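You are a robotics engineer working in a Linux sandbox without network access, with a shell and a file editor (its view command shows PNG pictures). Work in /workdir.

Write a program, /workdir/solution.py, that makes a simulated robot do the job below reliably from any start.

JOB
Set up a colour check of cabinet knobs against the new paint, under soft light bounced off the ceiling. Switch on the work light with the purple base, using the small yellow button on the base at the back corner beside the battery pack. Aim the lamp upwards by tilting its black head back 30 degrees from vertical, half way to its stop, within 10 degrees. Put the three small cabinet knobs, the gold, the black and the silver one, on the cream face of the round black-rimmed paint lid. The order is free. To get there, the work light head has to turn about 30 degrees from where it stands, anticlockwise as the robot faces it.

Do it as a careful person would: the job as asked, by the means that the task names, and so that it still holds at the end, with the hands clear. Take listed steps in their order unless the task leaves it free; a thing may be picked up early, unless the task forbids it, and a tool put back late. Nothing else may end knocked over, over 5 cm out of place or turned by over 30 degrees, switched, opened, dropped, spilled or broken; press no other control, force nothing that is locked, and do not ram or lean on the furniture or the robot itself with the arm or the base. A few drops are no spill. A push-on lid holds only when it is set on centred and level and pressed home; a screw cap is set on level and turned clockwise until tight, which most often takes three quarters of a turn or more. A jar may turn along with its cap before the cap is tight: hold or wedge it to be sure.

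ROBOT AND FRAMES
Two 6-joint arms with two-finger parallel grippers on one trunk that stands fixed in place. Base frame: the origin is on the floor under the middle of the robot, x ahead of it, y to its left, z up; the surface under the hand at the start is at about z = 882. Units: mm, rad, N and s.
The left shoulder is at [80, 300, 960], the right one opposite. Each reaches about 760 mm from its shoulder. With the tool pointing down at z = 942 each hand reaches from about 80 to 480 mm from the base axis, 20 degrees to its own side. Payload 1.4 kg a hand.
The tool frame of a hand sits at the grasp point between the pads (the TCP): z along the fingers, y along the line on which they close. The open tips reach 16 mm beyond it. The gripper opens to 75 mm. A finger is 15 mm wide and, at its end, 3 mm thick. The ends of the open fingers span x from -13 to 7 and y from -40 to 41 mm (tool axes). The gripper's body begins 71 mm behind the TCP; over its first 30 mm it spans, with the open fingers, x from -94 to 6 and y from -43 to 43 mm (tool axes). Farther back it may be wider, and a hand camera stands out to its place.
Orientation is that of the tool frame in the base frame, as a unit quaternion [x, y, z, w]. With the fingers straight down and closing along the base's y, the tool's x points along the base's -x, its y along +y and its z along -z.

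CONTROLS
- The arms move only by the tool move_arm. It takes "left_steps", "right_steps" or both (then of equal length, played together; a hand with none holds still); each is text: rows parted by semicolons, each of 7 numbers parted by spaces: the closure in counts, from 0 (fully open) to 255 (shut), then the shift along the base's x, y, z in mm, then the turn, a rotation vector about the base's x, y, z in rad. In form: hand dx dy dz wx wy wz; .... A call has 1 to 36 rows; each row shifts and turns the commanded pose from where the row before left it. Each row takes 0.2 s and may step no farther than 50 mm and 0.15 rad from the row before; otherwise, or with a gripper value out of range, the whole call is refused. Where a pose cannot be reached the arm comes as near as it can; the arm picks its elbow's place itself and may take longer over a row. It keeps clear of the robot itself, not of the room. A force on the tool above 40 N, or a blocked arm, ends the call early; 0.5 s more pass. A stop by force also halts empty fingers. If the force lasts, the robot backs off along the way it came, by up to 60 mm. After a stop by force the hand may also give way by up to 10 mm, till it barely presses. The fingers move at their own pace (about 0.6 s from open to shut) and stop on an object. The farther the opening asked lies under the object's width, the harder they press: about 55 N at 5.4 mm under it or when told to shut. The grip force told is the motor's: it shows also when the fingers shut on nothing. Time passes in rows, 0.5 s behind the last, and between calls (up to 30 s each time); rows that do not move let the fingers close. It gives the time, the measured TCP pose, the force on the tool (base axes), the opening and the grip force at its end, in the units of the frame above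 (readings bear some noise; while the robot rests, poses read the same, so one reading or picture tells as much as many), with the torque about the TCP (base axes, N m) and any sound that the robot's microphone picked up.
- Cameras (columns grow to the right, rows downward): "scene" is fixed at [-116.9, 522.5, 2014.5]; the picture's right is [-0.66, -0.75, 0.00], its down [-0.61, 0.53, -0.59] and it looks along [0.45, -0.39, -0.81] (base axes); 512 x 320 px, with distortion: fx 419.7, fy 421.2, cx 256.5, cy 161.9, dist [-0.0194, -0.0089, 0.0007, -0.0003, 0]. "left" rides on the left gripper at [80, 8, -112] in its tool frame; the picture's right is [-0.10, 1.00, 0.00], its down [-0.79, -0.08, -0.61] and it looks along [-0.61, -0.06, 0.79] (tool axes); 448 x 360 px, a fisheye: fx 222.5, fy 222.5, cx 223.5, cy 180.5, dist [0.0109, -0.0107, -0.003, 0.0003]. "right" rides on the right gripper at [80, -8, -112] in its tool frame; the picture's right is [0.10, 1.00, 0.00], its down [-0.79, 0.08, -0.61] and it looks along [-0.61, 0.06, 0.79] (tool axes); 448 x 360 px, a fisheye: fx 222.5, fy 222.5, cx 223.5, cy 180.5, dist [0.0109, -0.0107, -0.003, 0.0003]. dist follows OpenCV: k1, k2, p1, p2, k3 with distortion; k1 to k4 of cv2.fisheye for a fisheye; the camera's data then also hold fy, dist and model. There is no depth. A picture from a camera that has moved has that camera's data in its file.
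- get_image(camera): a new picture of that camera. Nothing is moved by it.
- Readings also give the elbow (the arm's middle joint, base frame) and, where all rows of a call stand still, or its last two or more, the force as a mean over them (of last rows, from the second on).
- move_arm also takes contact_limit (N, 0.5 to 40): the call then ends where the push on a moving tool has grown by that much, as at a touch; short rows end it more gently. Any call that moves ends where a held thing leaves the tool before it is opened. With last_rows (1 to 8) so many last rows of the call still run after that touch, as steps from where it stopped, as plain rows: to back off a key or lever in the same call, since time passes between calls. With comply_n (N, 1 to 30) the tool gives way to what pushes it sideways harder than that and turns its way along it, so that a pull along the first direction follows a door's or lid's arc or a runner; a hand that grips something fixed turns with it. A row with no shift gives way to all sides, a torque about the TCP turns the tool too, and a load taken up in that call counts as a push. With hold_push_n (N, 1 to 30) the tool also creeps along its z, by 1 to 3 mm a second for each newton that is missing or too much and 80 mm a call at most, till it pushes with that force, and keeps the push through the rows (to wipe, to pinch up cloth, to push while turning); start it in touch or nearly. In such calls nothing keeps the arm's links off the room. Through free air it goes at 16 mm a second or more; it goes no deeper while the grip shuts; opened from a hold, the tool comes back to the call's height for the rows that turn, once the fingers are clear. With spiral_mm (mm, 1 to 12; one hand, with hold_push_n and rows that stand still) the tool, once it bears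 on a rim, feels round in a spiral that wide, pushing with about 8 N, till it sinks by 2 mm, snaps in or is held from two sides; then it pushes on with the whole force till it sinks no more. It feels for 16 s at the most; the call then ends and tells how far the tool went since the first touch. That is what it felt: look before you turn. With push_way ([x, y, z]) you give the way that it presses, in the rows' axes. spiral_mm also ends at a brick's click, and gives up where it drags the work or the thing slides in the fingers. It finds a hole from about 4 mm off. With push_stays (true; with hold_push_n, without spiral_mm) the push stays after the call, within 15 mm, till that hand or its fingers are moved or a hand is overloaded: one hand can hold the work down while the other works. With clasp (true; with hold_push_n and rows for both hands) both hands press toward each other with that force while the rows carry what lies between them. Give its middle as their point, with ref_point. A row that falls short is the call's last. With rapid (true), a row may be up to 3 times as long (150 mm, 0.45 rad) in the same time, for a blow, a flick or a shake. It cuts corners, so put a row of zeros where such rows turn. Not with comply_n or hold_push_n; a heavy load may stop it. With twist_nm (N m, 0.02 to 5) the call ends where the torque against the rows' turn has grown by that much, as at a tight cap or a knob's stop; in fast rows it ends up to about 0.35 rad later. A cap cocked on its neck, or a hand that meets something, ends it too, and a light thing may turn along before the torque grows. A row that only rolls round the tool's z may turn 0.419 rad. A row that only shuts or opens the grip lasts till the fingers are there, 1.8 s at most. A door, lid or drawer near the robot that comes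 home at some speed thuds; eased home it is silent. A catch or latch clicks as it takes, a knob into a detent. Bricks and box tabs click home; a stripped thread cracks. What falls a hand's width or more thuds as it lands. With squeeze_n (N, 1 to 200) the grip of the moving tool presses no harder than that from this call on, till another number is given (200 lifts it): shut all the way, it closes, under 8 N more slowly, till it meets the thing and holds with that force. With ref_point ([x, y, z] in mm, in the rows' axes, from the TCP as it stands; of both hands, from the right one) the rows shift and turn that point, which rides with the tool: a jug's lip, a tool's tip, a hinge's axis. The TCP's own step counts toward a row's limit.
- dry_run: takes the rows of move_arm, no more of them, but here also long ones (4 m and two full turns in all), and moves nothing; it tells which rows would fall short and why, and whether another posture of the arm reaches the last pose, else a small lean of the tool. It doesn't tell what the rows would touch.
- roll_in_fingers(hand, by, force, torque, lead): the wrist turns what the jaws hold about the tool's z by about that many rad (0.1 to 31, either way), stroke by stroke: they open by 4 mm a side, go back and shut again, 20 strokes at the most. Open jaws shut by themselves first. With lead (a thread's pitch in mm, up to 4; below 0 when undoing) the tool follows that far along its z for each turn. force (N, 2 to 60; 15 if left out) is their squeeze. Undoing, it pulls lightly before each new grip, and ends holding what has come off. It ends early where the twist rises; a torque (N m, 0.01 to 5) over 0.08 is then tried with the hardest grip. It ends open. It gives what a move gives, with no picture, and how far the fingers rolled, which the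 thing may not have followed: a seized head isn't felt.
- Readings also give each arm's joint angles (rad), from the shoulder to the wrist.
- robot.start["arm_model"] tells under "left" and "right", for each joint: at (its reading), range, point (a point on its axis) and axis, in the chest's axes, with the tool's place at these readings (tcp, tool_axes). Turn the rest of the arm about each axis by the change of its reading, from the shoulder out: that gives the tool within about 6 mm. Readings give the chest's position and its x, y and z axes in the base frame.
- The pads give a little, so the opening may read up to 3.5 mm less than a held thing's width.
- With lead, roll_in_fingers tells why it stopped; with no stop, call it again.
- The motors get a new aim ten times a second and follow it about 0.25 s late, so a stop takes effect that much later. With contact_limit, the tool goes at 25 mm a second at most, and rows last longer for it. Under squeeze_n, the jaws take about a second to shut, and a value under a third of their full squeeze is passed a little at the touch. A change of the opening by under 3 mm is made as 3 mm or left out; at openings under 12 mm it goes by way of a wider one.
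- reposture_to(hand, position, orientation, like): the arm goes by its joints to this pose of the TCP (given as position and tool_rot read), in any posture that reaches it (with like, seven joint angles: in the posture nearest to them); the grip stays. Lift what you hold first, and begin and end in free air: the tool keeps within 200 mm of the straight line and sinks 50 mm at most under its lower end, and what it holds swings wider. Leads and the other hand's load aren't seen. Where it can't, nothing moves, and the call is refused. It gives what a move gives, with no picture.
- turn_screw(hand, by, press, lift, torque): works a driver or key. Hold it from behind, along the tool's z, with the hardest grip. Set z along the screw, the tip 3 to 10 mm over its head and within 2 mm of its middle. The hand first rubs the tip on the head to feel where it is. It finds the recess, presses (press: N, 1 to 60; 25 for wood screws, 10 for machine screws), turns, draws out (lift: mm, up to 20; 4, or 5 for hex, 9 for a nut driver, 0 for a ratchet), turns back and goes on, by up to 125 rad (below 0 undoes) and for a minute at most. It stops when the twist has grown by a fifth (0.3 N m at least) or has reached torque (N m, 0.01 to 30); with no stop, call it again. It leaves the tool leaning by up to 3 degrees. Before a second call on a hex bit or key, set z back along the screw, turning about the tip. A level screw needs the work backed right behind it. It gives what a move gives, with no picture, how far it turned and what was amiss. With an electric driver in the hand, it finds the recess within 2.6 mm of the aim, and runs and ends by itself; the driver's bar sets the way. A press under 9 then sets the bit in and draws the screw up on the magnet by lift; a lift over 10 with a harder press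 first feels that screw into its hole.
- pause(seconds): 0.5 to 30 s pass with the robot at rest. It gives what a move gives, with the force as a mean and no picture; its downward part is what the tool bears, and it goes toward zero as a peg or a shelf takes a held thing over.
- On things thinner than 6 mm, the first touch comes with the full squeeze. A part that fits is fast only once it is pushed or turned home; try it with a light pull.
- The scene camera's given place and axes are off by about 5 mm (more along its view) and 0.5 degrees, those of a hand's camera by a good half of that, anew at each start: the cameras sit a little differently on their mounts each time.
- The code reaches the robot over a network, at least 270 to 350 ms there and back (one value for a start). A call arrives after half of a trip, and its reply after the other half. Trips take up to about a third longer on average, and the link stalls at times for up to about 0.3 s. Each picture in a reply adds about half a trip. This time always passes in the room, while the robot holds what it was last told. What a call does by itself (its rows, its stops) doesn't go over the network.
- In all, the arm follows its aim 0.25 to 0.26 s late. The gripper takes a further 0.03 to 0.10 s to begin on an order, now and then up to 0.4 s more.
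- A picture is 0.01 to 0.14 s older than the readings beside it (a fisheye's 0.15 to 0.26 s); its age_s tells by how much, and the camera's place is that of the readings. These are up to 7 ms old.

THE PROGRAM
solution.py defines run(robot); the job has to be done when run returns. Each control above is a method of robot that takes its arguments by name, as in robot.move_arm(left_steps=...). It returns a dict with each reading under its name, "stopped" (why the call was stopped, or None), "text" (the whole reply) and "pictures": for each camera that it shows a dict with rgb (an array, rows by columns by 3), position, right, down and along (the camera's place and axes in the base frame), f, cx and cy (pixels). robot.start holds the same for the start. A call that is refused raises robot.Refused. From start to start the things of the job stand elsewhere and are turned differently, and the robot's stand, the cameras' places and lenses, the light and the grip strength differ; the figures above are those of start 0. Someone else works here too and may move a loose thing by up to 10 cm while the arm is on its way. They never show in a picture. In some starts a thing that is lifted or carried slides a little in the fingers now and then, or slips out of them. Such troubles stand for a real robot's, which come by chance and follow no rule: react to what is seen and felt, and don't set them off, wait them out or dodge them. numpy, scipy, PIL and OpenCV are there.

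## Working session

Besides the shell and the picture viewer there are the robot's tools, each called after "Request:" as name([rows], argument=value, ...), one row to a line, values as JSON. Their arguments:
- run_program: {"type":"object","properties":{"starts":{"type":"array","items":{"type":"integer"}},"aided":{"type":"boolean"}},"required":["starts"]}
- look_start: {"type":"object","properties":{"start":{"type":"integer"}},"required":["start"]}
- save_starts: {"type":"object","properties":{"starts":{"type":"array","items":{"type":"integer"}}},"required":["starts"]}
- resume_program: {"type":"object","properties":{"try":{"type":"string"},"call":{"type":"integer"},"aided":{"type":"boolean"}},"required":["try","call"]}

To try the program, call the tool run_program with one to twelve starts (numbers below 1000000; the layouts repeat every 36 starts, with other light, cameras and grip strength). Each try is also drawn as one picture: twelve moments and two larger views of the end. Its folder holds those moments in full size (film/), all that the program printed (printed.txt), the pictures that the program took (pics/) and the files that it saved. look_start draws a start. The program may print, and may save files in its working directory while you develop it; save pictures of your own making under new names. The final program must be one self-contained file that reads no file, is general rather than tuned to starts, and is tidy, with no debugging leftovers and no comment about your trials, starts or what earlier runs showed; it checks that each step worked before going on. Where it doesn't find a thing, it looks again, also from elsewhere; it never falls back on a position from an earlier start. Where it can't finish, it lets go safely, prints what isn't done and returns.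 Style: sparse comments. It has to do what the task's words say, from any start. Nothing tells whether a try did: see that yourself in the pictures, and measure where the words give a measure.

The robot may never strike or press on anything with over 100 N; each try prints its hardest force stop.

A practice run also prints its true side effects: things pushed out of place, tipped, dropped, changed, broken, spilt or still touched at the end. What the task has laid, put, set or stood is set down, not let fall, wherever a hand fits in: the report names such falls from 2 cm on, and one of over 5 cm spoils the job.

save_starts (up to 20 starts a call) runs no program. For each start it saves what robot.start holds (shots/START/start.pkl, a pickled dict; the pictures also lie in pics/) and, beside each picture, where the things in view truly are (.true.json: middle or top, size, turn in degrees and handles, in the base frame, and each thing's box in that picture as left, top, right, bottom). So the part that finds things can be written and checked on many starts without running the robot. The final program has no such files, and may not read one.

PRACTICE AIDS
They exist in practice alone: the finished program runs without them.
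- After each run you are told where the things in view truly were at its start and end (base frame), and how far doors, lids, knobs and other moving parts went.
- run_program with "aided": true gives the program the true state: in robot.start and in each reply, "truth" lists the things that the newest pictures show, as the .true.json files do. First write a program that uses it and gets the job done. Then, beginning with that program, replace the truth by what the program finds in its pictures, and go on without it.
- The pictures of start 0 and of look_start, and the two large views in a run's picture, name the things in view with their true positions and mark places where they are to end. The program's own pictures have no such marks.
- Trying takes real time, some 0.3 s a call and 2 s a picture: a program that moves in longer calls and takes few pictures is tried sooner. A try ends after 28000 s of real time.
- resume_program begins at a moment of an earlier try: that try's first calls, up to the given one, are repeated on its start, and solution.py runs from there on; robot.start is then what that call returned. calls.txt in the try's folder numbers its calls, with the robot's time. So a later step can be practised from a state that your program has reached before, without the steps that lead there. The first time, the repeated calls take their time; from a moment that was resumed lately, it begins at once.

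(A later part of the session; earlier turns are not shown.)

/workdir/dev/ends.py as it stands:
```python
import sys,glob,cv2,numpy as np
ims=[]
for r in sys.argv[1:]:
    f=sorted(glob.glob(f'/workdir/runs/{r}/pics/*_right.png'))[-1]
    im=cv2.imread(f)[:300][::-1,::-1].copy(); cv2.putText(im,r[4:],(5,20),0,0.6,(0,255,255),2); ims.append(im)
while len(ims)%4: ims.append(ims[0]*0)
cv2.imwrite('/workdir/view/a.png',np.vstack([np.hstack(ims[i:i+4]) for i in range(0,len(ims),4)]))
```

View /workdir/view/a.png

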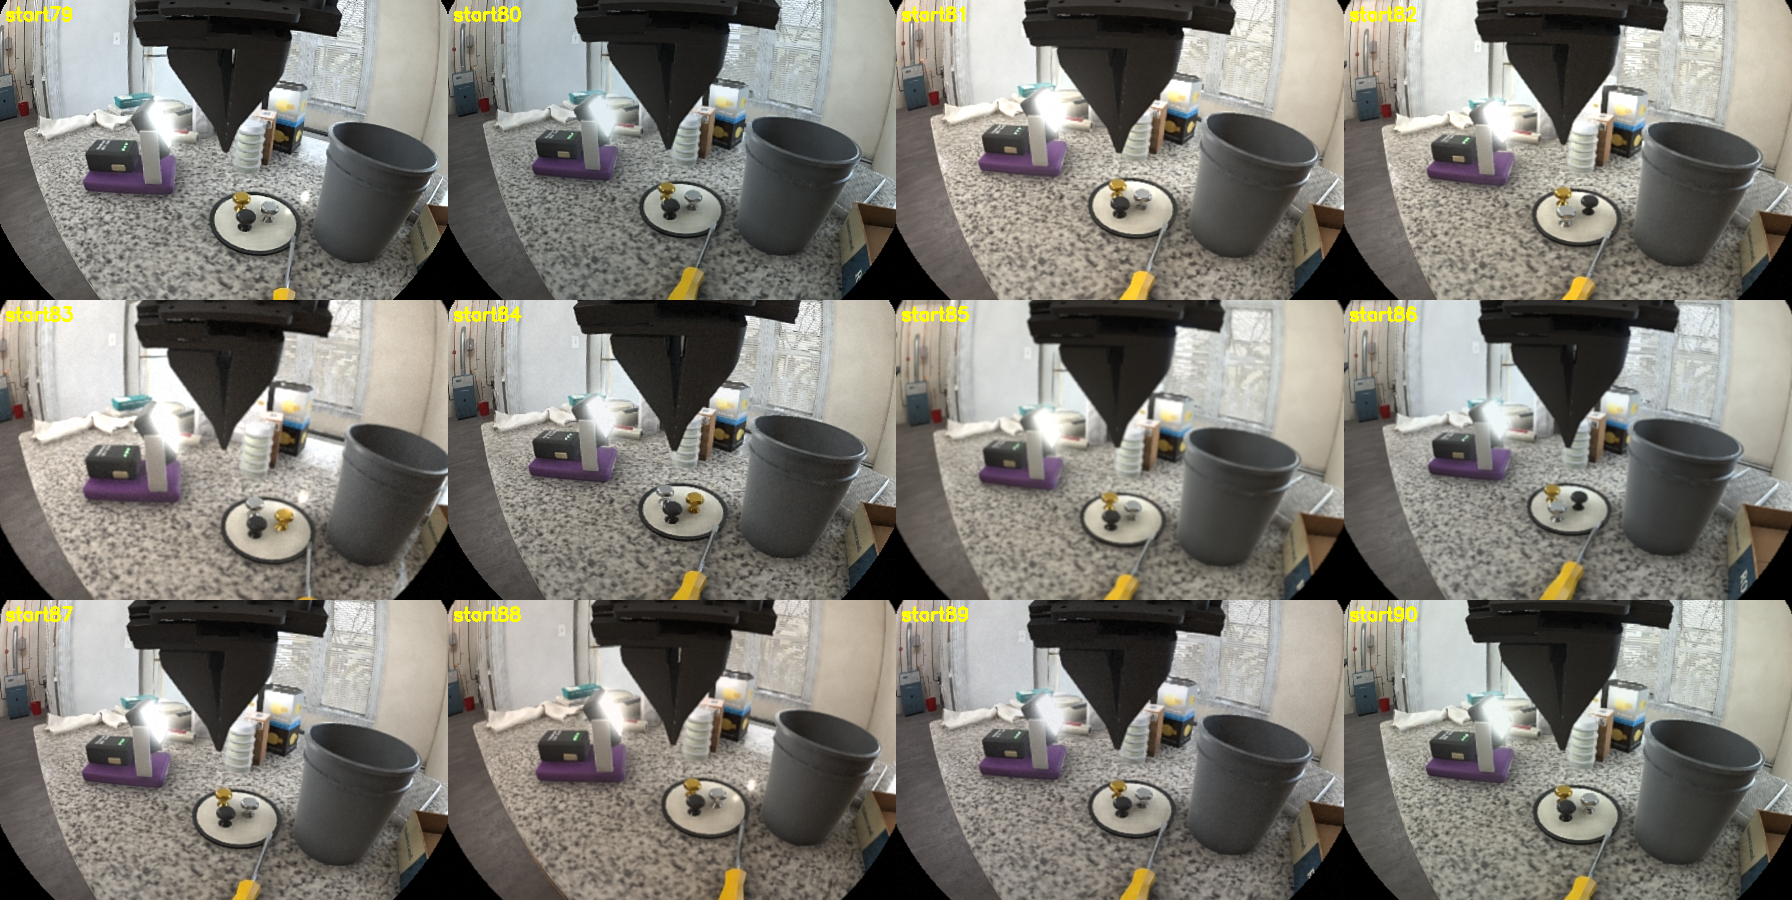

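Request:
run_program(starts=[91,92,93,94,95,96,97,98,99,100,101,102])

```text
start 91: the program ran to its end; ended at 414 s after 194 calls; force stops 0; side effects: none; picture: runs/025_start91/film.png
truly, at the start (base frame, mm): work light button middle [553.0, 112.0, 948.0], slid to -0.0 (shut 0.0, open 3.0); work light head middle [609.0, -9.0, 1030.0], turned to 0.0 degrees (shut 0.0, open 60.0); cabinet knob middle [491.0, -123.0, 929.0], turned 51.0 degrees; paint can lid middle [635.0, -222.0, 918.0], turned -90.0 degrees; cabinet knob middle [418.0, -107.0, 929.0], turned -89.0 degrees; cabinet knob middle [436.0, -186.0, 929.0], turned 12.0 degrees; flat screwdriver middle [529.0, -322.0, 929.0], turned 18.0 degrees; dishwasher rinse button middle [388.0, -425.0, 755.0], slid to -0.0 (shut 0.0, open 3.0); dishwasher start button middle [388.0, -485.0, 755.0], slid to -0.0 (shut 0.0, open 3.0); dishwasher cancel button middle [388.0, -545.0, 755.0], slid to -0.0 (shut 0.0, open 3.0); terry rag middle [540.0, 464.0, 927.0], its own corners [[456.0, 501.0, 922.0], [426.0, 458.0, 925.0], [596.0, 460.0, 933.0], [644.0, 513.0, 919.0]], 35% lying open; peninsula top drawer middle [605.0, 276.0, 774.0], slid to 0.0 (shut 0.0, open 400.0); battery pack middle [545.0, 55.0, 968.0], turned 45.0 degrees; paint brush middle [498.0, -605.0, 959.0], turned -170.0 degrees; work light middle [570.0, 30.0, 980.0], turned 45.0 degrees; small terry rag middle [690.0, 401.0, 929.0], its own corners [[719.0, 498.0, 921.0], [686.0, 490.0, 933.0], [666.0, 315.0, 925.0], [719.0, 301.0, 918.0]], 33% lying open
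truly, at the end (base frame, mm): work light button middle [553.0, 112.0, 948.0], slid to -0.0 (shut 0.0, open 3.0); work light head middle [609.0, -9.0, 1030.0], turned to 28.7 degrees (shut 0.0, open 60.0); cabinet knob middle [639.0, -189.0, 936.0], turned 39.0 degrees; paint can lid middle [635.0, -222.0, 918.0], turned -90.0 degrees; cabinet knob middle [604.0, -218.0, 936.0], turned -108.0 degrees; cabinet knob middle [642.0, -237.0, 936.0], turned 1.0 degrees; flat screwdriver middle [529.0, -322.0, 929.0], turned 18.0 degrees; paint brush middle [498.0, -605.0, 959.0], turned -170.0 degrees; dishwasher rinse button middle [388.0, -425.0, 755.0], slid to -0.0 (shut 0.0, open 3.0); roller cover middle [502.0, -691.0, 982.0], turned -162.0 degrees; terry rag middle [540.0, 464.0, 927.0], its own corners [[456.0, 501.0, 922.0], [426.0, 458.0, 925.0], [596.0, 460.0, 933.0], [644.0, 513.0, 919.0]], 35% lying open; cardboard insert middle [555.0, -650.0, 935.0], turned -169.0 degrees; painting set box middle [555.0, -650.0, 949.0], turned -169.0 degrees; paint pail middle [695.0, -375.0, 998.0], turned -90.0 degrees
truly, parts that move: work light button slides from 0 (shut) to 3 (open) mm: -0 at the start, -0 to 1.3 on the way, -0 at the end; work light head turns from 0 (shut) to 60 (open) degrees: 0 at the start, 0 to 28.7 on the way, 28.7 at the end; dishwasher rinse button slides from 0 (shut) to 3 (open) mm: -0 at the start, -0 to -0 on the way, -0 at the end; dishwasher start button slides from 0 (shut) to 3 (open) mm: -0 at the start, -0 to -0 on the way, -0 at the end; dishwasher cancel button slides from 0 (shut) to 3 (open) mm: -0 at the start, -0 to -0 on the way, -0 at the end; peninsula top drawer slides from 0 (shut) to 400 (open) mm: 0 at the start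, 0 to 0 on the way, 0 at the end; dishwasher door turns from 0 (shut) to 88 (open) degrees: -0 at the start, -0 to -0 on the way, -0 at the end

start 92: the program ran to its end; ended at 401 s after 188 calls; force stops 0; side effects: none; picture: runs/025_start92/film.png
truly, at the start (base frame, mm): work light button middle [553.0, 112.0, 948.0], slid to -0.0 (shut 0.0, open 3.0); work light head middle [609.0, -9.0, 1030.0], turned to 0.0 degrees (shut 0.0, open 60.0); cabinet knob middle [497.0, -114.0, 929.0], turned -178.0 degrees; paint can lid middle [635.0, -222.0, 918.0], turned -90.0 degrees; cabinet knob middle [399.0, -70.0, 929.0], turned -176.0 degrees; cabinet knob middle [444.0, -219.0, 929.0], turned -42.0 degrees; flat screwdriver middle [529.0, -322.0, 929.0], turned 18.0 degrees; dishwasher rinse button middle [388.0, -425.0, 755.0], slid to -0.0 (shut 0.0, open 3.0); dishwasher start button middle [388.0, -485.0, 755.0], slid to -0.0 (shut 0.0, open 3.0); terry rag middle [540.0, 464.0, 927.0], its own corners [[456.0, 501.0, 922.0], [426.0, 458.0, 925.0], [596.0, 460.0, 933.0], [644.0, 513.0, 919.0]], 35% lying open; dishwasher cancel button middle [388.0, -545.0, 755.0], slid to -0.0 (shut 0.0, open 3.0); peninsula top drawer middle [605.0, 276.0, 774.0], slid to 0.0 (shut 0.0, open 400.0); battery pack middle [545.0, 55.0, 968.0], turned 45.0 degrees; paint brush middle [498.0, -605.0, 959.0], turned -170.0 degrees; work light middle [570.0, 30.0, 980.0], turned 45.0 degrees; small terry rag middle [690.0, 401.0, 929.0], its own corners [[719.0, 498.0, 921.0], [686.0, 490.0, 933.0], [666.0, 315.0, 925.0], [719.0, 301.0, 918.0]], 33% lying open
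truly, at the end (base frame, mm): work light button middle [554.0, 113.0, 948.0], slid to -0.0 (shut 0.0, open 3.0); work light head middle [609.0, -9.0, 1030.0], turned to 28.9 degrees (shut 0.0, open 60.0); cabinet knob middle [642.0, -190.0, 936.0], turned 169.0 degrees; paint can lid middle [635.0, -222.0, 918.0], turned -90.0 degrees; cabinet knob middle [605.0, -217.0, 936.0], turned 159.0 degrees; cabinet knob middle [644.0, -238.0, 936.0], turned -48.0 degrees; flat screwdriver middle [529.0, -322.0, 929.0], turned 18.0 degrees; paint brush middle [498.0, -605.0, 959.0], turned -170.0 degrees; roller cover middle [502.0, -691.0, 982.0], turned -162.0 degrees; terry rag middle [540.0, 464.0, 927.0], its own corners [[456.0, 501.0, 922.0], [426.0, 458.0, 925.0], [596.0, 460.0, 933.0], [644.0, 513.0, 919.0]], 35% lying open; cardboard insert middle [555.0, -650.0, 935.0], turned -169.0 degrees; painting set box middle [555.0, -650.0, 949.0], turned -169.0 degrees; paint pail middle [695.0, -375.0, 998.0], turned -90.0 degrees
truly, parts that move: work light button slides from 0 (shut) to 3 (open) mm: -0 at the start, -0 to 1.7 on the way, -0 at the end; work light head turns from 0 (shut) to 60 (open) degrees: 0 at the start, 0 to 28.9 on the way, 28.9 at the end; dishwasher rinse button slides from 0 (shut) to 3 (open) mm: -0 at the start, -0 to -0 on the way, -0 at the end; dishwasher start button slides from 0 (shut) to 3 (open) mm: -0 at the start, -0 to -0 on the way, -0 at the end; dishwasher cancel button slides from 0 (shut) to 3 (open) mm: -0 at the start, -0 to -0 on the way, -0 at the end; peninsula top drawer slides from 0 (shut) to 400 (open) mm: 0 at the start, 0 to 0 on the way, 0 at the end; dishwasher door turns from 0 (shut) to 88 (open) degrees: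 -0 at the start, -0 to -0 on the way, -0 at the end

start 93: the program ran to its end; ended at 394 s after 191 calls; force stops 0; side effects: none; picture: runs/025_start93/film.png
truly, at the start (base frame, mm): work light button middle [553.0, 212.0, 948.0], slid to -0.0 (shut 0.0, open 3.0); work light head middle [609.0, 91.0, 1030.0], turned to 0.0 degrees (shut 0.0, open 60.0); cabinet knob middle [486.0, -43.0, 929.0], turned -52.0 degrees; paint can lid middle [635.0, -122.0, 918.0], turned -90.0 degrees; cabinet knob middle [430.0, -21.0, 929.0], turned -141.0 degrees; cabinet knob middle [432.0, -119.0, 929.0], turned -160.0 degrees; dishwasher rinse button middle [388.0, -325.0, 755.0], slid to -0.0 (shut 0.0, open 3.0); dishwasher start button middle [388.0, -385.0, 755.0], slid to -0.0 (shut 0.0, open 3.0); flat screwdriver middle [529.0, -222.0, 929.0], turned 18.0 degrees; dishwasher cancel button middle [388.0, -445.0, 755.0], slid to -0.0 (shut 0.0, open 3.0); paint brush middle [498.0, -505.0, 959.0], turned -170.0 degrees; battery pack middle [545.0, 155.0, 968.0], turned 45.0 degrees; work light middle [570.0, 130.0, 980.0], turned 45.0 degrees; peninsula top drawer middle [605.0, 376.0, 774.0], slid to 0.0 (shut 0.0, open 400.0); painting set box middle [555.0, -550.0, 949.0], turned -169.0 degrees; cardboard insert middle [555.0, -550.0, 935.0], turned -169.0 degrees
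truly, at the end (base frame, mm): work light button middle [553.0, 212.0, 948.0], slid to -0.0 (shut 0.0, open 3.0); work light head middle [609.0, 91.0, 1030.0], turned to 27.6 degrees (shut 0.0, open 60.0); cabinet knob middle [632.0, -88.0, 936.0], turned -47.0 degrees; paint can lid middle [635.0, -122.0, 918.0], turned -90.0 degrees; cabinet knob middle [603.0, -124.0, 936.0], turned -159.0 degrees; cabinet knob middle [643.0, -136.0, 936.0], turned -171.0 degrees; paint brush middle [498.0, -505.0, 959.0], turned -170.0 degrees; roller cover middle [502.0, -591.0, 982.0], turned -162.0 degrees; flat screwdriver middle [529.0, -222.0, 929.0], turned 18.0 degrees; cardboard insert middle [555.0, -550.0, 935.0], turned -169.0 degrees; painting set box middle [555.0, -550.0, 949.0], turned -169.0 degrees; dishwasher start button middle [388.0, -385.0, 755.0], slid to -0.0 (shut 0.0, open 3.0); dishwasher rinse button middle [388.0, -325.0, 755.0], slid to -0.0 (shut 0.0, open 3.0); plaster flake middle [287.0, -752.0, 916.0], turned -40.0 degrees; crumpled shrink wrap middle [410.0, -766.0, 929.0], its own corners [[324.0, -705.0, 921.0], [352.0, -840.0, 923.0], [479.0, -819.0, 917.0], [462.0, -701.0, 915.0]], 47% lying open
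truly, parts that move: work light button slides from 0 (shut) to 3 (open) mm: -0 at the start, -0 to 1.3 on the way, -0 at the end; work light head turns from 0 (shut) to 60 (open) degrees: 0 at the start, 0 to 27.6 on the way, 27.6 at the end; dishwasher rinse button slides from 0 (shut) to 3 (open) mm: -0 at the start, -0 to -0 on the way, -0 at the end; dishwasher start button slides from 0 (shut) to 3 (open) mm: -0 at the start, -0 to -0 on the way, -0 at the end; dishwasher cancel button slides from 0 (shut) to 3 (open) mm: -0 at the start, -0 to -0 on the way, -0 at the end; peninsula top drawer slides from 0 (shut) to 400 (open) mm: 0 at the start, 0 to 0 on the way, 0 at the end

start 94: the program ran to its end; ended at 403 s after 189 calls; force stops 0; side effects: none; picture: runs/025_start94/film.png
truly, at the start (base frame, mm): work light button middle [553.0, 262.0, 948.0], slid to -0.0 (shut 0.0, open 3.0); work light head middle [609.0, 141.0, 1030.0], turned to 0.0 degrees (shut 0.0, open 60.0); cabinet knob middle [507.0, 24.0, 929.0], turned 169.0 degrees; paint can lid middle [635.0, -72.0, 918.0], turned -90.0 degrees; cabinet knob middle [416.0, 68.0, 929.0], turned 72.0 degrees; cabinet knob middle [501.0, -70.0, 929.0], turned 21.0 degrees; dishwasher rinse button middle [388.0, -275.0, 755.0], slid to -0.0 (shut 0.0, open 3.0); dishwasher start button middle [388.0, -335.0, 755.0], slid to -0.0 (shut 0.0, open 3.0); dishwasher cancel button middle [388.0, -395.0, 755.0], slid to -0.0 (shut 0.0, open 3.0); flat screwdriver middle [529.0, -172.0, 929.0], turned 18.0 degrees; paint brush middle [498.0, -455.0, 959.0], turned -170.0 degrees; battery pack middle [545.0, 205.0, 968.0], turned 45.0 degrees; work light middle [570.0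, 180.0, 980.0], turned 45.0 degrees; painting set box middle [555.0, -500.0, 949.0], turned -169.0 degrees; cardboard insert middle [555.0, -500.0, 935.0], turned -169.0 degrees; roller cover middle [502.0, -541.0, 982.0], turned -162.0 degrees
truly, at the end (base frame, mm): work light button middle [553.0, 262.0, 948.0], slid to -0.0 (shut 0.0, open 3.0); work light head middle [610.0, 141.0, 1030.0], turned to 28.5 degrees (shut 0.0, open 60.0); cabinet knob middle [641.0, -88.0, 936.0], turned 154.0 degrees; paint can lid middle [636.0, -72.0, 918.0], turned -90.0 degrees; cabinet knob middle [597.0, -77.0, 936.0], turned 49.0 degrees; cabinet knob middle [619.0, -46.0, 936.0], turned 18.0 degrees; paint brush middle [498.0, -455.0, 959.0], turned -170.0 degrees; roller cover middle [502.0, -541.0, 982.0], turned -162.0 degrees; cardboard insert middle [555.0, -500.0, 935.0], turned -169.0 degrees; painting set box middle [555.0, -500.0, 949.0], turned -169.0 degrees; plaster flake middle [287.0, -702.0, 916.0], turned -40.0 degrees; flat screwdriver middle [529.0, -172.0, 929.0], turned 18.0 degrees; dishwasher cancel button middle [388.0, -395.0, 755.0], slid to -0.0 (shut 0.0, open 3.0); dishwasher start button middle [388.0, -335.0, 755.0], slid to -0.0 (shut 0.0, open 3.0); crumpled shrink wrap middle [410.0, -716.0, 929.0], its own corners [[324.0, -655.0, 921.0], [352.0, -790.0, 923.0], [479.0, -769.0, 917.0], [462.0, -651.0, 915.0]], 47% lying open; dishwasher rinse button middle [388.0, -275.0, 755.0], slid to -0.0 (shut 0.0, open 3.0)
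truly, parts that move: work light button slides from 0 (shut) to 3 (open) mm: -0 at the start, -0 to 0.9 on the way, -0 at the end; work light head turns from 0 (shut) to 60 (open) degrees: 0 at the start, 0 to 28.5 on the way, 28.5 at the end; dishwasher rinse button slides from 0 (shut) to 3 (open) mm: -0 at the start, -0 to -0 on the way, -0 at the end; dishwasher start button slides from 0 (shut) to 3 (open) mm: -0 at the start, -0 to -0 on the way, -0 at the end; dishwasher cancel button slides from 0 (shut) to 3 (open) mm: -0 at the start, -0 to -0 on the way, -0 at the end; peninsula top drawer slides from 0 (shut) to 400 (open) mm: 0 at the start, 0 to 0 on the way, 0 at the end

start 95: the program ran to its end; ended at 392 s after 188 calls; force stops 0; side effects: none; picture: runs/025_start95/film.png
truly, at the start (base frame, mm): work light button middle [553.0, 212.0, 948.0], slid to -0.0 (shut 0.0, open 3.0); work light head middle [609.0, 91.0, 1030.0], turned to 0.0 degrees (shut 0.0, open 60.0); cabinet knob middle [521.0, -63.0, 929.0], turned 144.0 degrees; paint can lid middle [635.0, -122.0, 918.0], turned -90.0 degrees; cabinet knob middle [418.0, 52.0, 929.0], turned 163.0 degrees; cabinet knob middle [424.0, -134.0, 929.0], turned 156.0 degrees; dishwasher rinse button middle [388.0, -325.0, 755.0], slid to -0.0 (shut 0.0, open 3.0); dishwasher start button middle [388.0, -385.0, 755.0], slid to -0.0 (shut 0.0, open 3.0); flat screwdriver middle [529.0, -222.0, 929.0], turned 18.0 degrees; dishwasher cancel button middle [388.0, -445.0, 755.0], slid to -0.0 (shut 0.0, open 3.0); paint brush middle [498.0, -505.0, 959.0], turned -170.0 degrees; battery pack middle [545.0, 155.0, 968.0], turned 45.0 degrees; work light middle [570.0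, 130.0, 980.0], turned 45.0 degrees; peninsula top drawer middle [605.0, 376.0, 774.0], slid to 0.0 (shut 0.0, open 400.0); painting set box middle [555.0, -550.0, 949.0], turned -169.0 degrees; cardboard insert middle [555.0, -550.0, 935.0], turned -169.0 degrees
truly, at the end (base frame, mm): work light button middle [553.0, 212.0, 948.0], slid to -0.0 (shut 0.0, open 3.0); work light head middle [609.0, 91.0, 1030.0], turned to 29.9 degrees (shut 0.0, open 60.0); cabinet knob middle [635.0, -88.0, 936.0], turned 137.0 degrees; paint can lid middle [635.0, -122.0, 918.0], turned -90.0 degrees; cabinet knob middle [602.0, -123.0, 936.0], turned 136.0 degrees; cabinet knob middle [645.0, -135.0, 936.0], turned 147.0 degrees; paint brush middle [498.0, -505.0, 959.0], turned -170.0 degrees; roller cover middle [502.0, -591.0, 982.0], turned -162.0 degrees; flat screwdriver middle [529.0, -222.0, 929.0], turned 18.0 degrees; cardboard insert middle [555.0, -550.0, 935.0], turned -169.0 degrees; painting set box middle [555.0, -550.0, 949.0], turned -169.0 degrees; dishwasher start button middle [388.0, -385.0, 755.0], slid to -0.0 (shut 0.0, open 3.0); dishwasher rinse button middle [388.0, -325.0, 755.0], slid to -0.0 (shut 0.0, open 3.0); plaster flake middle [287.0, -752.0, 916.0], turned -40.0 degrees; crumpled shrink wrap middle [410.0, -766.0, 929.0], its own corners [[324.0, -705.0, 921.0], [352.0, -840.0, 923.0], [479.0, -819.0, 917.0], [462.0, -701.0, 915.0]], 47% lying open
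truly, parts that move: work light button slides from 0 (shut) to 3 (open) mm: -0 at the start, -0 to 1.8 on the way, -0 at the end; work light head turns from 0 (shut) to 60 (open) degrees: 0 at the start, 0 to 29.9 on the way, 29.9 at the end; dishwasher rinse button slides from 0 (shut) to 3 (open) mm: -0 at the start, -0 to -0 on the way, -0 at the end; dishwasher start button slides from 0 (shut) to 3 (open) mm: -0 at the start, -0 to -0 on the way, -0 at the end; dishwasher cancel button slides from 0 (shut) to 3 (open) mm: -0 at the start, -0 to -0 on the way, -0 at the end; peninsula top drawer slides from 0 (shut) to 400 (open) mm: 0 at the start, 0 to 0 on the way, 0 at the end

start 96: the program ran to its end; ended at 406 s after 190 calls; force stops 0; side effects: none; picture: runs/025_start96/film.png
truly, at the start (base frame, mm): work light button middle [553.0, 112.0, 948.0], slid to -0.0 (shut 0.0, open 3.0); work light head middle [609.0, -9.0, 1030.0], turned to 0.0 degrees (shut 0.0, open 60.0); cabinet knob middle [526.0, -125.0, 929.0], turned -36.0 degrees; paint can lid middle [635.0, -222.0, 918.0], turned -90.0 degrees; cabinet knob middle [426.0, -93.0, 929.0], turned 85.0 degrees; cabinet knob middle [486.0, -236.0, 929.0], turned 102.0 degrees; flat screwdriver middle [529.0, -322.0, 929.0], turned 18.0 degrees; dishwasher rinse button middle [388.0, -425.0, 755.0], slid to -0.0 (shut 0.0, open 3.0); dishwasher start button middle [388.0, -485.0, 755.0], slid to -0.0 (shut 0.0, open 3.0); terry rag middle [540.0, 464.0, 927.0], its own corners [[456.0, 501.0, 922.0], [426.0, 458.0, 925.0], [596.0, 460.0, 933.0], [644.0, 513.0, 919.0]], 35% lying open; dishwasher cancel button middle [388.0, -545.0, 755.0], slid to -0.0 (shut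 0.0, open 3.0); peninsula top drawer middle [605.0, 276.0, 774.0], slid to 0.0 (shut 0.0, open 400.0); battery pack middle [545.0, 55.0, 968.0], turned 45.0 degrees; paint brush middle [498.0, -605.0, 959.0], turned -170.0 degrees; work light middle [570.0, 30.0, 980.0], turned 45.0 degrees; small terry rag middle [690.0, 401.0, 929.0], its own corners [[719.0, 498.0, 921.0], [686.0, 490.0, 933.0], [666.0, 315.0, 925.0], [719.0, 301.0, 918.0]], 33% lying open
truly, at the end (base frame, mm): work light button middle [553.0, 112.0, 948.0], slid to -0.0 (shut 0.0, open 3.0); work light head middle [609.0, -9.0, 1030.0], turned to 28.9 degrees (shut 0.0, open 60.0); cabinet knob middle [638.0, -188.0, 936.0], turned -46.0 degrees; paint can lid middle [635.0, -222.0, 918.0], turned -90.0 degrees; cabinet knob middle [605.0, -219.0, 936.0], turned 64.0 degrees; cabinet knob middle [644.0, -239.0, 936.0], turned 99.0 degrees; flat screwdriver middle [529.0, -322.0, 929.0], turned 18.0 degrees; paint brush middle [498.0, -605.0, 959.0], turned -170.0 degrees; roller cover middle [502.0, -691.0, 982.0], turned -162.0 degrees; terry rag middle [540.0, 464.0, 927.0], its own corners [[456.0, 501.0, 922.0], [426.0, 458.0, 925.0], [596.0, 460.0, 933.0], [644.0, 513.0, 919.0]], 35% lying open; cardboard insert middle [555.0, -650.0, 935.0], turned -169.0 degrees; painting set box middle [555.0, -650.0, 949.0], turned -169.0 degrees; paint pail middle [695.0, -375.0, 998.0], turned -90.0 degrees
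truly, parts that move: work light button slides from 0 (shut) to 3 (open) mm: -0 at the start, -0 to 1.5 on the way, -0 at the end; work light head turns from 0 (shut) to 60 (open) degrees: 0 at the start, 0 to 28.9 on the way, 28.9 at the end; dishwasher rinse button slides from 0 (shut) to 3 (open) mm: -0 at the start, -0 to -0 on the way, -0 at the end; dishwasher start button slides from 0 (shut) to 3 (open) mm: -0 at the start, -0 to -0 on the way, -0 at the end; dishwasher cancel button slides from 0 (shut) to 3 (open) mm: -0 at the start, -0 to -0 on the way, -0 at the end; peninsula top drawer slides from 0 (shut) to 400 (open) mm: 0 at the start, 0 to 0 on the way, 0 at the end; dishwasher door turns from 0 (shut) to 88 (open) degrees: -0 at the start, -0 to -0 on the way, -0 at the end

start 97: the program ran to its end; ended at 420 s after 193 calls; force stops 0; side effects: none; picture: runs/025_start97/film.png
truly, at the start (base frame, mm): work light button middle [553.0, 112.0, 948.0], slid to -0.0 (shut 0.0, open 3.0); work light head middle [609.0, -9.0, 1030.0], turned to 0.0 degrees (shut 0.0, open 60.0); cabinet knob middle [505.0, -189.0, 929.0], turned -13.0 degrees; paint can lid middle [635.0, -222.0, 918.0], turned -90.0 degrees; cabinet knob middle [408.0, -104.0, 929.0], turned 160.0 degrees; cabinet knob middle [424.0, -237.0, 929.0], turned 174.0 degrees; flat screwdriver middle [529.0, -322.0, 929.0], turned 18.0 degrees; dishwasher rinse button middle [388.0, -425.0, 755.0], slid to -0.0 (shut 0.0, open 3.0); dishwasher start button middle [388.0, -485.0, 755.0], slid to -0.0 (shut 0.0, open 3.0); terry rag middle [540.0, 464.0, 927.0], its own corners [[456.0, 501.0, 922.0], [426.0, 458.0, 925.0], [596.0, 460.0, 933.0],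 [644.0, 513.0, 919.0]], 35% lying open; dishwasher cancel button middle [388.0, -545.0, 755.0], slid to -0.0 (shut 0.0, open 3.0); peninsula top drawer middle [605.0, 276.0, 774.0], slid to 0.0 (shut 0.0, open 400.0); battery pack middle [545.0, 55.0, 968.0], turned 45.0 degrees; paint brush middle [498.0, -605.0, 959.0], turned -170.0 degrees; work light middle [570.0, 30.0, 980.0], turned 45.0 degrees; small terry rag middle [690.0, 401.0, 929.0], its own corners [[719.0, 498.0, 921.0], [686.0, 490.0, 933.0], [666.0, 315.0, 925.0], [719.0, 301.0, 918.0]], 33% lying open
truly, at the end (base frame, mm): work light button middle [553.0, 112.0, 948.0], slid to -0.0 (shut 0.0, open 3.0); work light head middle [609.0, -9.0, 1030.0], turned to 30.0 degrees (shut 0.0, open 60.0); cabinet knob middle [634.0, -191.0, 936.0], turned -16.0 degrees; paint can lid middle [635.0, -222.0, 918.0], turned -90.0 degrees; cabinet knob middle [604.0, -218.0, 936.0], turned 138.0 degrees; cabinet knob middle [643.0, -237.0, 936.0], turned 169.0 degrees; flat screwdriver middle [529.0, -322.0, 929.0], turned 18.0 degrees; paint brush middle [498.0, -605.0, 959.0], turned -170.0 degrees; dishwasher rinse button middle [388.0, -425.0, 755.0], slid to -0.0 (shut 0.0, open 3.0); roller cover middle [502.0, -691.0, 982.0], turned -162.0 degrees; terry rag middle [540.0, 464.0, 927.0], its own corners [[456.0, 501.0, 922.0], [426.0, 458.0, 925.0], [596.0, 460.0, 933.0], [644.0, 513.0, 919.0]], 35% lying open; cardboard insert middle [555.0, -650.0, 935.0], turned -169.0 degrees; painting set box middle [555.0, -650.0, 949.0], turned -169.0 degrees; paint pail middle [695.0, -375.0, 998.0], turned -90.0 degrees
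truly, parts that move: work light button slides from 0 (shut) to 3 (open) mm: -0 at the start, -0 to 1.1 on the way, -0 at the end; work light head turns from 0 (shut) to 60 (open) degrees: 0 at the start, 0 to 30 on the way, 30 at the end; dishwasher rinse button slides from 0 (shut) to 3 (open) mm: -0 at the start, -0 to -0 on the way, -0 at the end; dishwasher start button slides from 0 (shut) to 3 (open) mm: -0 at the start, -0 to -0 on the way, -0 at the end; dishwasher cancel button slides from 0 (shut) to 3 (open) mm: -0 at the start, -0 to -0 on the way, -0 at the end; peninsula top drawer slides from 0 (shut) to 400 (open) mm: 0 at the start, 0 to 0 on the way, 0 at the end; dishwasher door turns from 0 (shut) to 88 (open) degrees: -0 at the start, -0 to -0 on the way, -0 at the end

start 98: the program ran to its end; ended at 402 s after 192 calls; force stops 0; side effects: none; picture: runs/025_start98/film.png
truly, at the start (base frame, mm): work light button middle [553.0, 212.0, 948.0], slid to -0.0 (shut 0.0, open 3.0); work light head middle [609.0, 91.0, 1030.0], turned to 0.0 degrees (shut 0.0, open 60.0); cabinet knob middle [487.0, -22.0, 929.0], turned 119.0 degrees; paint can lid middle [635.0, -122.0, 918.0], turned -90.0 degrees; cabinet knob middle [397.0, 72.0, 929.0], turned -162.0 degrees; cabinet knob middle [436.0, -119.0, 929.0], turned 135.0 degrees; dishwasher rinse button middle [388.0, -325.0, 755.0], slid to -0.0 (shut 0.0, open 3.0); dishwasher start button middle [388.0, -385.0, 755.0], slid to -0.0 (shut 0.0, open 3.0); flat screwdriver middle [529.0, -222.0, 929.0], turned 18.0 degrees; dishwasher cancel button middle [388.0, -445.0, 755.0], slid to -0.0 (shut 0.0, open 3.0); paint brush middle [498.0, -505.0, 959.0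], turned -170.0 degrees; battery pack middle [545.0, 155.0, 968.0], turned 45.0 degrees; work light middle [570.0, 130.0, 980.0], turned 45.0 degrees; peninsula top drawer middle [605.0, 376.0, 774.0], slid to 0.0 (shut 0.0, open 400.0); terry rag middle [540.0, 564.0, 927.0], its own corners [[456.0, 601.0, 922.0], [426.0, 558.0, 925.0], [596.0, 560.0, 933.0], [644.0, 613.0, 919.0]], 35% lying open; painting set box middle [555.0, -550.0, 949.0], turned -169.0 degrees
truly, at the end (base frame, mm): work light button middle [553.0, 212.0, 948.0], slid to -0.0 (shut 0.0, open 3.0); work light head middle [609.0, 91.0, 1030.0], turned to 30.2 degrees (shut 0.0, open 60.0); cabinet knob middle [625.0, -93.0, 936.0], turned 106.0 degrees; paint can lid middle [635.0, -122.0, 918.0], turned -90.0 degrees; cabinet knob middle [593.0, -126.0, 936.0], turned 169.0 degrees; cabinet knob middle [634.0, -140.0, 936.0], turned 125.0 degrees; paint brush middle [498.0, -505.0, 959.0], turned -170.0 degrees; roller cover middle [502.0, -591.0, 982.0], turned -162.0 degrees; flat screwdriver middle [529.0, -222.0, 929.0], turned 18.0 degrees; dishwasher start button middle [388.0, -385.0, 755.0], slid to -0.0 (shut 0.0, open 3.0); dishwasher rinse button middle [388.0, -325.0, 755.0], slid to -0.0 (shut 0.0, open 3.0); cardboard insert middle [555.0, -550.0, 935.0], turned -169.0 degrees; painting set box middle [555.0, -550.0, 949.0], turned -169.0 degrees; plaster flake middle [287.0, -752.0, 916.0], turned -40.0 degrees; crumpled shrink wrap middle [410.0, -766.0, 929.0], its own corners [[324.0, -705.0, 921.0], [352.0, -840.0, 923.0], [479.0, -819.0, 917.0], [462.0, -701.0, 915.0]], 47% lying open
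truly, parts that move: work light button slides from 0 (shut) to 3 (open) mm: -0 at the start, -0 to 1.7 on the way, -0 at the end; work light head turns from 0 (shut) to 60 (open) degrees: 0 at the start, 0 to 30.2 on the way, 30.2 at the end; dishwasher rinse button slides from 0 (shut) to 3 (open) mm: -0 at the start, -0 to -0 on the way, -0 at the end; dishwasher start button slides from 0 (shut) to 3 (open) mm: -0 at the start, -0 to -0 on the way, -0 at the end; dishwasher cancel button slides from 0 (shut) to 3 (open) mm: -0 at the start, -0 to -0 on the way, -0 at the end; peninsula top drawer slides from 0 (shut) to 400 (open) mm: 0 at the start, 0 to 0 on the way, 0 at the end

start 99: the program ran to its end; ended at 412 s after 190 calls; force stops 0; side effects: none; picture: runs/025_start99/film.png
truly, at the start (base frame, mm): work light button middle [553.0, 112.0, 948.0], slid to -0.0 (shut 0.0, open 3.0); work light head middle [609.0, -9.0, 1030.0], turned to 0.0 degrees (shut 0.0, open 60.0); cabinet knob middle [526.0, -159.0, 929.0], turned -50.0 degrees; paint can lid middle [645.0, -179.0, 918.0], turned 179.0 degrees; cabinet knob middle [403.0, -95.0, 929.0], turned -169.0 degrees; cabinet knob middle [443.0, -190.0, 929.0], turned 50.0 degrees; flat screwdriver middle [529.0, -322.0, 929.0], turned 18.0 degrees; dishwasher rinse button middle [388.0, -425.0, 755.0], slid to -0.0 (shut 0.0, open 3.0); dishwasher start button middle [388.0, -485.0, 755.0], slid to -0.0 (shut 0.0, open 3.0); terry rag middle [540.0, 464.0, 927.0], its own corners [[456.0, 501.0, 922.0], [426.0, 458.0, 925.0], [596.0, 460.0, 933.0], [644.0, 513.0, 919.0]], 35% lying open; dishwasher cancel button middle [388.0, -545.0, 755.0], slid to -0.0 (shut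 0.0, open 3.0); peninsula top drawer middle [605.0, 276.0, 774.0], slid to 0.0 (shut 0.0, open 400.0); battery pack middle [545.0, 55.0, 968.0], turned 45.0 degrees; paint brush middle [498.0, -605.0, 959.0], turned -170.0 degrees; work light middle [570.0, 30.0, 980.0], turned 45.0 degrees; small terry rag middle [690.0, 401.0, 929.0], its own corners [[719.0, 498.0, 921.0], [686.0, 490.0, 933.0], [666.0, 315.0, 925.0], [719.0, 301.0, 918.0]], 33% lying open
truly, at the end (base frame, mm): work light button middle [553.0, 112.0, 948.0], slid to -0.0 (shut 0.0, open 3.0); work light head middle [609.0, -9.0, 1030.0], turned to 30.5 degrees (shut 0.0, open 60.0); cabinet knob middle [643.0, -148.0, 936.0], turned -52.0 degrees; paint can lid middle [645.0, -179.0, 918.0], turned 179.0 degrees; cabinet knob middle [614.0, -178.0, 936.0], turned 172.0 degrees; cabinet knob middle [652.0, -194.0, 936.0], turned 43.0 degrees; flat screwdriver middle [529.0, -322.0, 929.0], turned 18.0 degrees; paint brush middle [498.0, -605.0, 959.0], turned -170.0 degrees; dishwasher rinse button middle [388.0, -425.0, 755.0], slid to -0.0 (shut 0.0, open 3.0); roller cover middle [502.0, -691.0, 982.0], turned -162.0 degrees; terry rag middle [540.0, 464.0, 927.0], its own corners [[456.0, 501.0, 922.0], [426.0, 458.0, 925.0], [596.0, 460.0, 933.0], [644.0, 513.0, 919.0]], 35% lying open; cardboard insert middle [555.0, -650.0, 935.0], turned -169.0 degrees; painting set box middle [555.0, -650.0, 949.0], turned -169.0 degrees; paint pail middle [695.0, -375.0, 998.0], turned -90.0 degrees
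truly, parts that move: work light button slides from 0 (shut) to 3 (open) mm: -0 at the start, -0 to 1.4 on the way, -0 at the end; work light head turns from 0 (shut) to 60 (open) degrees: 0 at the start, 0 to 30.5 on the way, 30.5 at the end; dishwasher rinse button slides from 0 (shut) to 3 (open) mm: -0 at the start, -0 to -0 on the way, -0 at the end; dishwasher start button slides from 0 (shut) to 3 (open) mm: -0 at the start, -0 to -0 on the way, -0 at the end; dishwasher cancel button slides from 0 (shut) to 3 (open) mm: -0 at the start, -0 to -0 on the way, -0 at the end; peninsula top drawer slides from 0 (shut) to 400 (open) mm: 0 at the start, 0 to 0 on the way, 0 at the end; dishwasher door turns from 0 (shut) to 88 (open) degrees: -0 at the start, -0 to -0 on the way, -0 at the end

start 100: the program ran to its end; ended at 412 s after 196 calls; force stops 0; side effects: none; picture: runs/025_start100/film.png
truly, at the start (base frame, mm): work light button middle [553.0, 112.0, 948.0], slid to -0.0 (shut 0.0, open 3.0); work light head middle [609.0, -9.0, 1030.0], turned to 0.0 degrees (shut 0.0, open 60.0); cabinet knob middle [529.0, -161.0, 929.0], turned -172.0 degrees; paint can lid middle [635.0, -222.0, 918.0], turned -90.0 degrees; cabinet knob middle [482.0, -109.0, 929.0], turned -108.0 degrees; cabinet knob middle [445.0, -177.0, 929.0], turned 149.0 degrees; flat screwdriver middle [529.0, -322.0, 929.0], turned 18.0 degrees; dishwasher rinse button middle [388.0, -425.0, 755.0], slid to -0.0 (shut 0.0, open 3.0); dishwasher start button middle [388.0, -485.0, 755.0], slid to -0.0 (shut 0.0, open 3.0); terry rag middle [540.0, 464.0, 927.0], its own corners [[456.0, 501.0, 922.0], [426.0, 458.0, 925.0], [596.0, 460.0, 933.0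], [644.0, 513.0, 919.0]], 35% lying open; dishwasher cancel button middle [388.0, -545.0, 755.0], slid to -0.0 (shut 0.0, open 3.0); peninsula top drawer middle [605.0, 276.0, 774.0], slid to 0.0 (shut 0.0, open 400.0); battery pack middle [545.0, 55.0, 968.0], turned 45.0 degrees; paint brush middle [498.0, -605.0, 959.0], turned -170.0 degrees; work light middle [570.0, 30.0, 980.0], turned 45.0 degrees; small terry rag middle [690.0, 401.0, 929.0], its own corners [[719.0, 498.0, 921.0], [686.0, 490.0, 933.0], [666.0, 315.0, 925.0], [719.0, 301.0, 918.0]], 33% lying open
truly, at the end (base frame, mm): work light button middle [553.0, 112.0, 948.0], slid to -0.0 (shut 0.0, open 3.0); work light head middle [608.0, -9.0, 1030.0], turned to 28.2 degrees (shut 0.0, open 60.0); cabinet knob middle [639.0, -188.0, 936.0], turned -178.0 degrees; paint can lid middle [635.0, -222.0, 918.0], turned -90.0 degrees; cabinet knob middle [651.0, -237.0, 936.0], turned -127.0 degrees; cabinet knob middle [602.0, -220.0, 936.0], turned 140.0 degrees; flat screwdriver middle [529.0, -322.0, 929.0], turned 18.0 degrees; paint brush middle [498.0, -605.0, 959.0], turned -170.0 degrees; dishwasher rinse button middle [388.0, -425.0, 755.0], slid to -0.0 (shut 0.0, open 3.0); roller cover middle [502.0, -691.0, 982.0], turned -162.0 degrees; terry rag middle [540.0, 464.0, 927.0], its own corners [[456.0, 501.0, 922.0], [426.0, 458.0, 925.0], [596.0, 460.0, 933.0], [644.0, 513.0, 919.0]], 35% lying open; cardboard insert middle [555.0, -650.0, 935.0], turned -169.0 degrees; painting set box middle [555.0, -650.0, 949.0], turned -169.0 degrees; paint pail middle [695.0, -375.0, 998.0], turned -90.0 degrees
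truly, parts that move: work light button slides from 0 (shut) to 3 (open) mm: -0 at the start, -0 to 2 on the way, -0 at the end; work light head turns from 0 (shut) to 60 (open) degrees: 0 at the start, 0 to 28.2 on the way, 28.2 at the end; dishwasher rinse button slides from 0 (shut) to 3 (open) mm: -0 at the start, -0 to -0 on the way, -0 at the end; dishwasher start button slides from 0 (shut) to 3 (open) mm: -0 at the start, -0 to -0 on the way, -0 at the end; dishwasher cancel button slides from 0 (shut) to 3 (open) mm: -0 at the start, -0 to -0 on the way, -0 at the end; peninsula top drawer slides from 0 (shut) to 400 (open) mm: 0 at the start, 0 to 0 on the way, 0 at the end; dishwasher door turns from 0 (shut) to 88 (open) degrees: -0 at the start, -0 to -0 on the way, -0 at the end

start 101: the program ran to its end; ended at 415 s after 193 calls; force stops 0; side effects: none; picture: runs/025_start101/film.png
truly, at the start (base frame, mm): work light button middle [553.0, 262.0, 948.0], slid to -0.0 (shut 0.0, open 3.0); work light head middle [609.0, 141.0, 1030.0], turned to 0.0 degrees (shut 0.0, open 60.0); cabinet knob middle [422.0, -13.0, 929.0], turned -57.0 degrees; paint can lid middle [630.0, -26.0, 918.0], turned 5.0 degrees; cabinet knob middle [403.0, 96.0, 929.0], turned 179.0 degrees; cabinet knob middle [445.0, -78.0, 929.0], turned -22.0 degrees; dishwasher rinse button middle [388.0, -275.0, 755.0], slid to -0.0 (shut 0.0, open 3.0); dishwasher start button middle [388.0, -335.0, 755.0], slid to -0.0 (shut 0.0, open 3.0); dishwasher cancel button middle [388.0, -395.0, 755.0], slid to -0.0 (shut 0.0, open 3.0); flat screwdriver middle [529.0, -172.0, 929.0], turned 18.0 degrees; paint brush middle [498.0, -455.0, 959.0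], turned -170.0 degrees; battery pack middle [545.0, 205.0, 968.0], turned 45.0 degrees; work light middle [570.0, 180.0, 980.0], turned 45.0 degrees; painting set box middle [555.0, -500.0, 949.0], turned -169.0 degrees; cardboard insert middle [555.0, -500.0, 935.0], turned -169.0 degrees; roller cover middle [502.0, -541.0, 982.0], turned -162.0 degrees
truly, at the end (base frame, mm): work light button middle [553.0, 262.0, 948.0], slid to -0.0 (shut 0.0, open 3.0); work light head middle [609.0, 141.0, 1030.0], turned to 28.6 degrees (shut 0.0, open 60.0); cabinet knob middle [633.0, -42.0, 936.0], turned -71.0 degrees; paint can lid middle [630.0, -26.0, 918.0], turned 5.0 degrees; cabinet knob middle [590.0, -36.0, 936.0], turned 157.0 degrees; cabinet knob middle [613.0, 1.0, 936.0], turned -23.0 degrees; paint brush middle [498.0, -455.0, 959.0], turned -170.0 degrees; roller cover middle [502.0, -541.0, 982.0], turned -162.0 degrees; plaster flake middle [287.0, -702.0, 916.0], turned -40.0 degrees; cardboard insert middle [555.0, -500.0, 935.0], turned -169.0 degrees; painting set box middle [555.0, -500.0, 949.0], turned -169.0 degrees; flat screwdriver middle [529.0, -172.0, 929.0], turned 18.0 degrees; dishwasher start button middle [388.0, -335.0, 755.0], slid to -0.0 (shut 0.0, open 3.0); crumpled shrink wrap middle [410.0, -716.0, 929.0], its own corners [[324.0, -655.0, 921.0], [352.0, -790.0, 923.0], [479.0, -769.0, 917.0], [462.0, -651.0, 915.0]], 47% lying open; dishwasher rinse button middle [388.0, -275.0, 755.0], slid to -0.0 (shut 0.0, open 3.0); terry rag middle [540.0, 614.0, 927.0], its own corners [[456.0, 651.0, 922.0], [426.0, 608.0, 925.0], [596.0, 610.0, 933.0], [644.0, 663.0, 919.0]], 35% lying open
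truly, parts that move: work light button slides from 0 (shut) to 3 (open) mm: -0 at the start, -0 to 1.5 on the way, -0 at the end; work light head turns from 0 (shut) to 60 (open) degrees: 0 at the start, 0 to 28.6 on the way, 28.6 at the end; dishwasher rinse button slides from 0 (shut) to 3 (open) mm: -0 at the start, -0 to -0 on the way, -0 at the end; dishwasher start button slides from 0 (shut) to 3 (open) mm: -0 at the start, -0 to -0 on the way, -0 at the end; dishwasher cancel button slides from 0 (shut) to 3 (open) mm: -0 at the start, -0 to -0 on the way, -0 at the end; peninsula top drawer slides from 0 (shut) to 400 (open) mm: 0 at the start, 0 to 0 on the way, 0 at the end

start 102: the program ran to its end; ended at 497 s after 234 calls; force stops 0; side effects: none; picture: runs/025_start102/film.png
truly, at the start (base frame, mm): work light button middle [553.0, 112.0, 948.0], slid to -0.0 (shut 0.0, open 3.0); work light head middle [609.0, -9.0, 1030.0], turned to 0.0 degrees (shut 0.0, open 60.0); cabinet knob middle [518.0, -132.0, 929.0], turned -58.0 degrees; paint can lid middle [635.0, -222.0, 918.0], turned -90.0 degrees; cabinet knob middle [411.0, -41.0, 929.0], turned -59.0 degrees; cabinet knob middle [413.0, -164.0, 929.0], turned 22.0 degrees; flat screwdriver middle [529.0, -322.0, 929.0], turned 18.0 degrees; dishwasher rinse button middle [388.0, -425.0, 755.0], slid to -0.0 (shut 0.0, open 3.0); dishwasher start button middle [388.0, -485.0, 755.0], slid to -0.0 (shut 0.0, open 3.0); terry rag middle [540.0, 464.0, 927.0], its own corners [[456.0, 501.0, 922.0], [426.0, 458.0, 925.0], [596.0, 460.0, 933.0], [644.0, 513.0, 919.0]], 35% lying open; dishwasher cancel button middle [388.0, -545.0, 755.0], slid to -0.0 (shut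 0.0, open 3.0); peninsula top drawer middle [605.0, 276.0, 774.0], slid to 0.0 (shut 0.0, open 400.0); battery pack middle [545.0, 55.0, 968.0], turned 45.0 degrees; paint brush middle [498.0, -605.0, 959.0], turned -170.0 degrees; work light middle [570.0, 30.0, 980.0], turned 45.0 degrees; small terry rag middle [690.0, 401.0, 929.0], its own corners [[719.0, 498.0, 921.0], [686.0, 490.0, 933.0], [666.0, 315.0, 925.0], [719.0, 301.0, 918.0]], 33% lying open
truly, at the end (base frame, mm): work light button middle [553.0, 112.0, 948.0], slid to -0.0 (shut 0.0, open 3.0); work light head middle [609.0, -9.0, 1030.0], turned to 28.6 degrees (shut 0.0, open 60.0); cabinet knob middle [683.0, -164.0, 936.0], turned -68.0 degrees; paint can lid middle [687.0, -197.0, 918.0], turned -90.0 degrees; cabinet knob middle [643.0, -196.0, 936.0], turned -86.0 degrees; cabinet knob middle [686.0, -212.0, 936.0], turned 8.0 degrees; flat screwdriver middle [529.0, -322.0, 929.0], turned 18.0 degrees; paint brush middle [498.0, -605.0, 959.0], turned -170.0 degrees; dishwasher rinse button middle [388.0, -425.0, 755.0], slid to -0.0 (shut 0.0, open 3.0); roller cover middle [502.0, -691.0, 982.0], turned -162.0 degrees; terry rag middle [540.0, 464.0, 927.0], its own corners [[456.0, 501.0, 922.0], [426.0, 458.0, 925.0], [596.0, 460.0, 933.0], [644.0, 513.0, 919.0]], 35% lying open; cardboard insert middle [555.0, -650.0, 935.0], turned -169.0 degrees; painting set box middle [555.0, -650.0, 949.0], turned -169.0 degrees; paint pail middle [695.0, -375.0, 998.0], turned -90.0 degrees
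truly, parts that move: work light button slides from 0 (shut) to 3 (open) mm: -0 at the start, -0 to 1.3 on the way, -0 at the end; work light head turns from 0 (shut) to 60 (open) degrees: 0 at the start, 0 to 28.6 on the way, 28.6 at the end; dishwasher rinse button slides from 0 (shut) to 3 (open) mm: -0 at the start, -0 to -0 on the way, -0 at the end; dishwasher start button slides from 0 (shut) to 3 (open) mm: -0 at the start, -0 to -0 on the way, -0 at the end; dishwasher cancel button slides from 0 (shut) to 3 (open) mm: -0 at the start, -0 to -0 on the way, -0 at the end; peninsula top drawer slides from 0 (shut) to 400 (open) mm: 0 at the start, 0 to 0 on the way, 0 at the end; dishwasher door turns from 0 (shut) to 88 (open) degrees: -0 at the start, -0 to -0 on the way, -0 at the end
Looking again: the lid is not where it was
```

```bash
cd /workdir; python3 dev/ends.py 025_start{91..102}; md5sum solution.py dev/final_v1.py; grep -n "open(\|pickle\|truth\|note(\|keep(\|sys\." solution.py; grep -n "#" solution.py
```

```text
24552b7fae56f448dc2aae0a11e602bf  solution.py
24552b7fae56f448dc2aae0a11e602bf  dev/final_v1.py
14:# Sizes in mm; heights are above the counter.
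18:# The lamp's own axes: x the way it shines, y to its left, z up.
260:        # Six joint offsets and a shift, with their covariance.
433:        # A finger's edges in pixels from its tip (outward, down), each with its normal and weight.
505:            # Filling takes in every pixel that an edge touches, so draw the outline a little smaller.
554:            # The disc half way up the button's side stands for its whole outline.
602:# Radius and height over the head's middle of the rings that outline what has the knob's colour.
606:# In tool axes: where a knob's head is held, and the lowest corners of the fingers and the camera.
609:# The hand's greatest tilts in degrees: for a good view of the counter, and for its camera to clear it.
614:# Places on the lid, outward and leftward from its middle as the right shoulder sees it.
629:            # Its flanks mirror the room: bluer or browner than what lies around it.
704:        # Where each knob was last and first; those not seen in the last survey; those that may have tipped.
740:            # The lid's known size sets the scale of the scene camera's map.
861:        # The farther off the lid is, the more the knobs keep to its near side.
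885:        # The knob keeps upright by being set down with the tilt that it was taken with.
```

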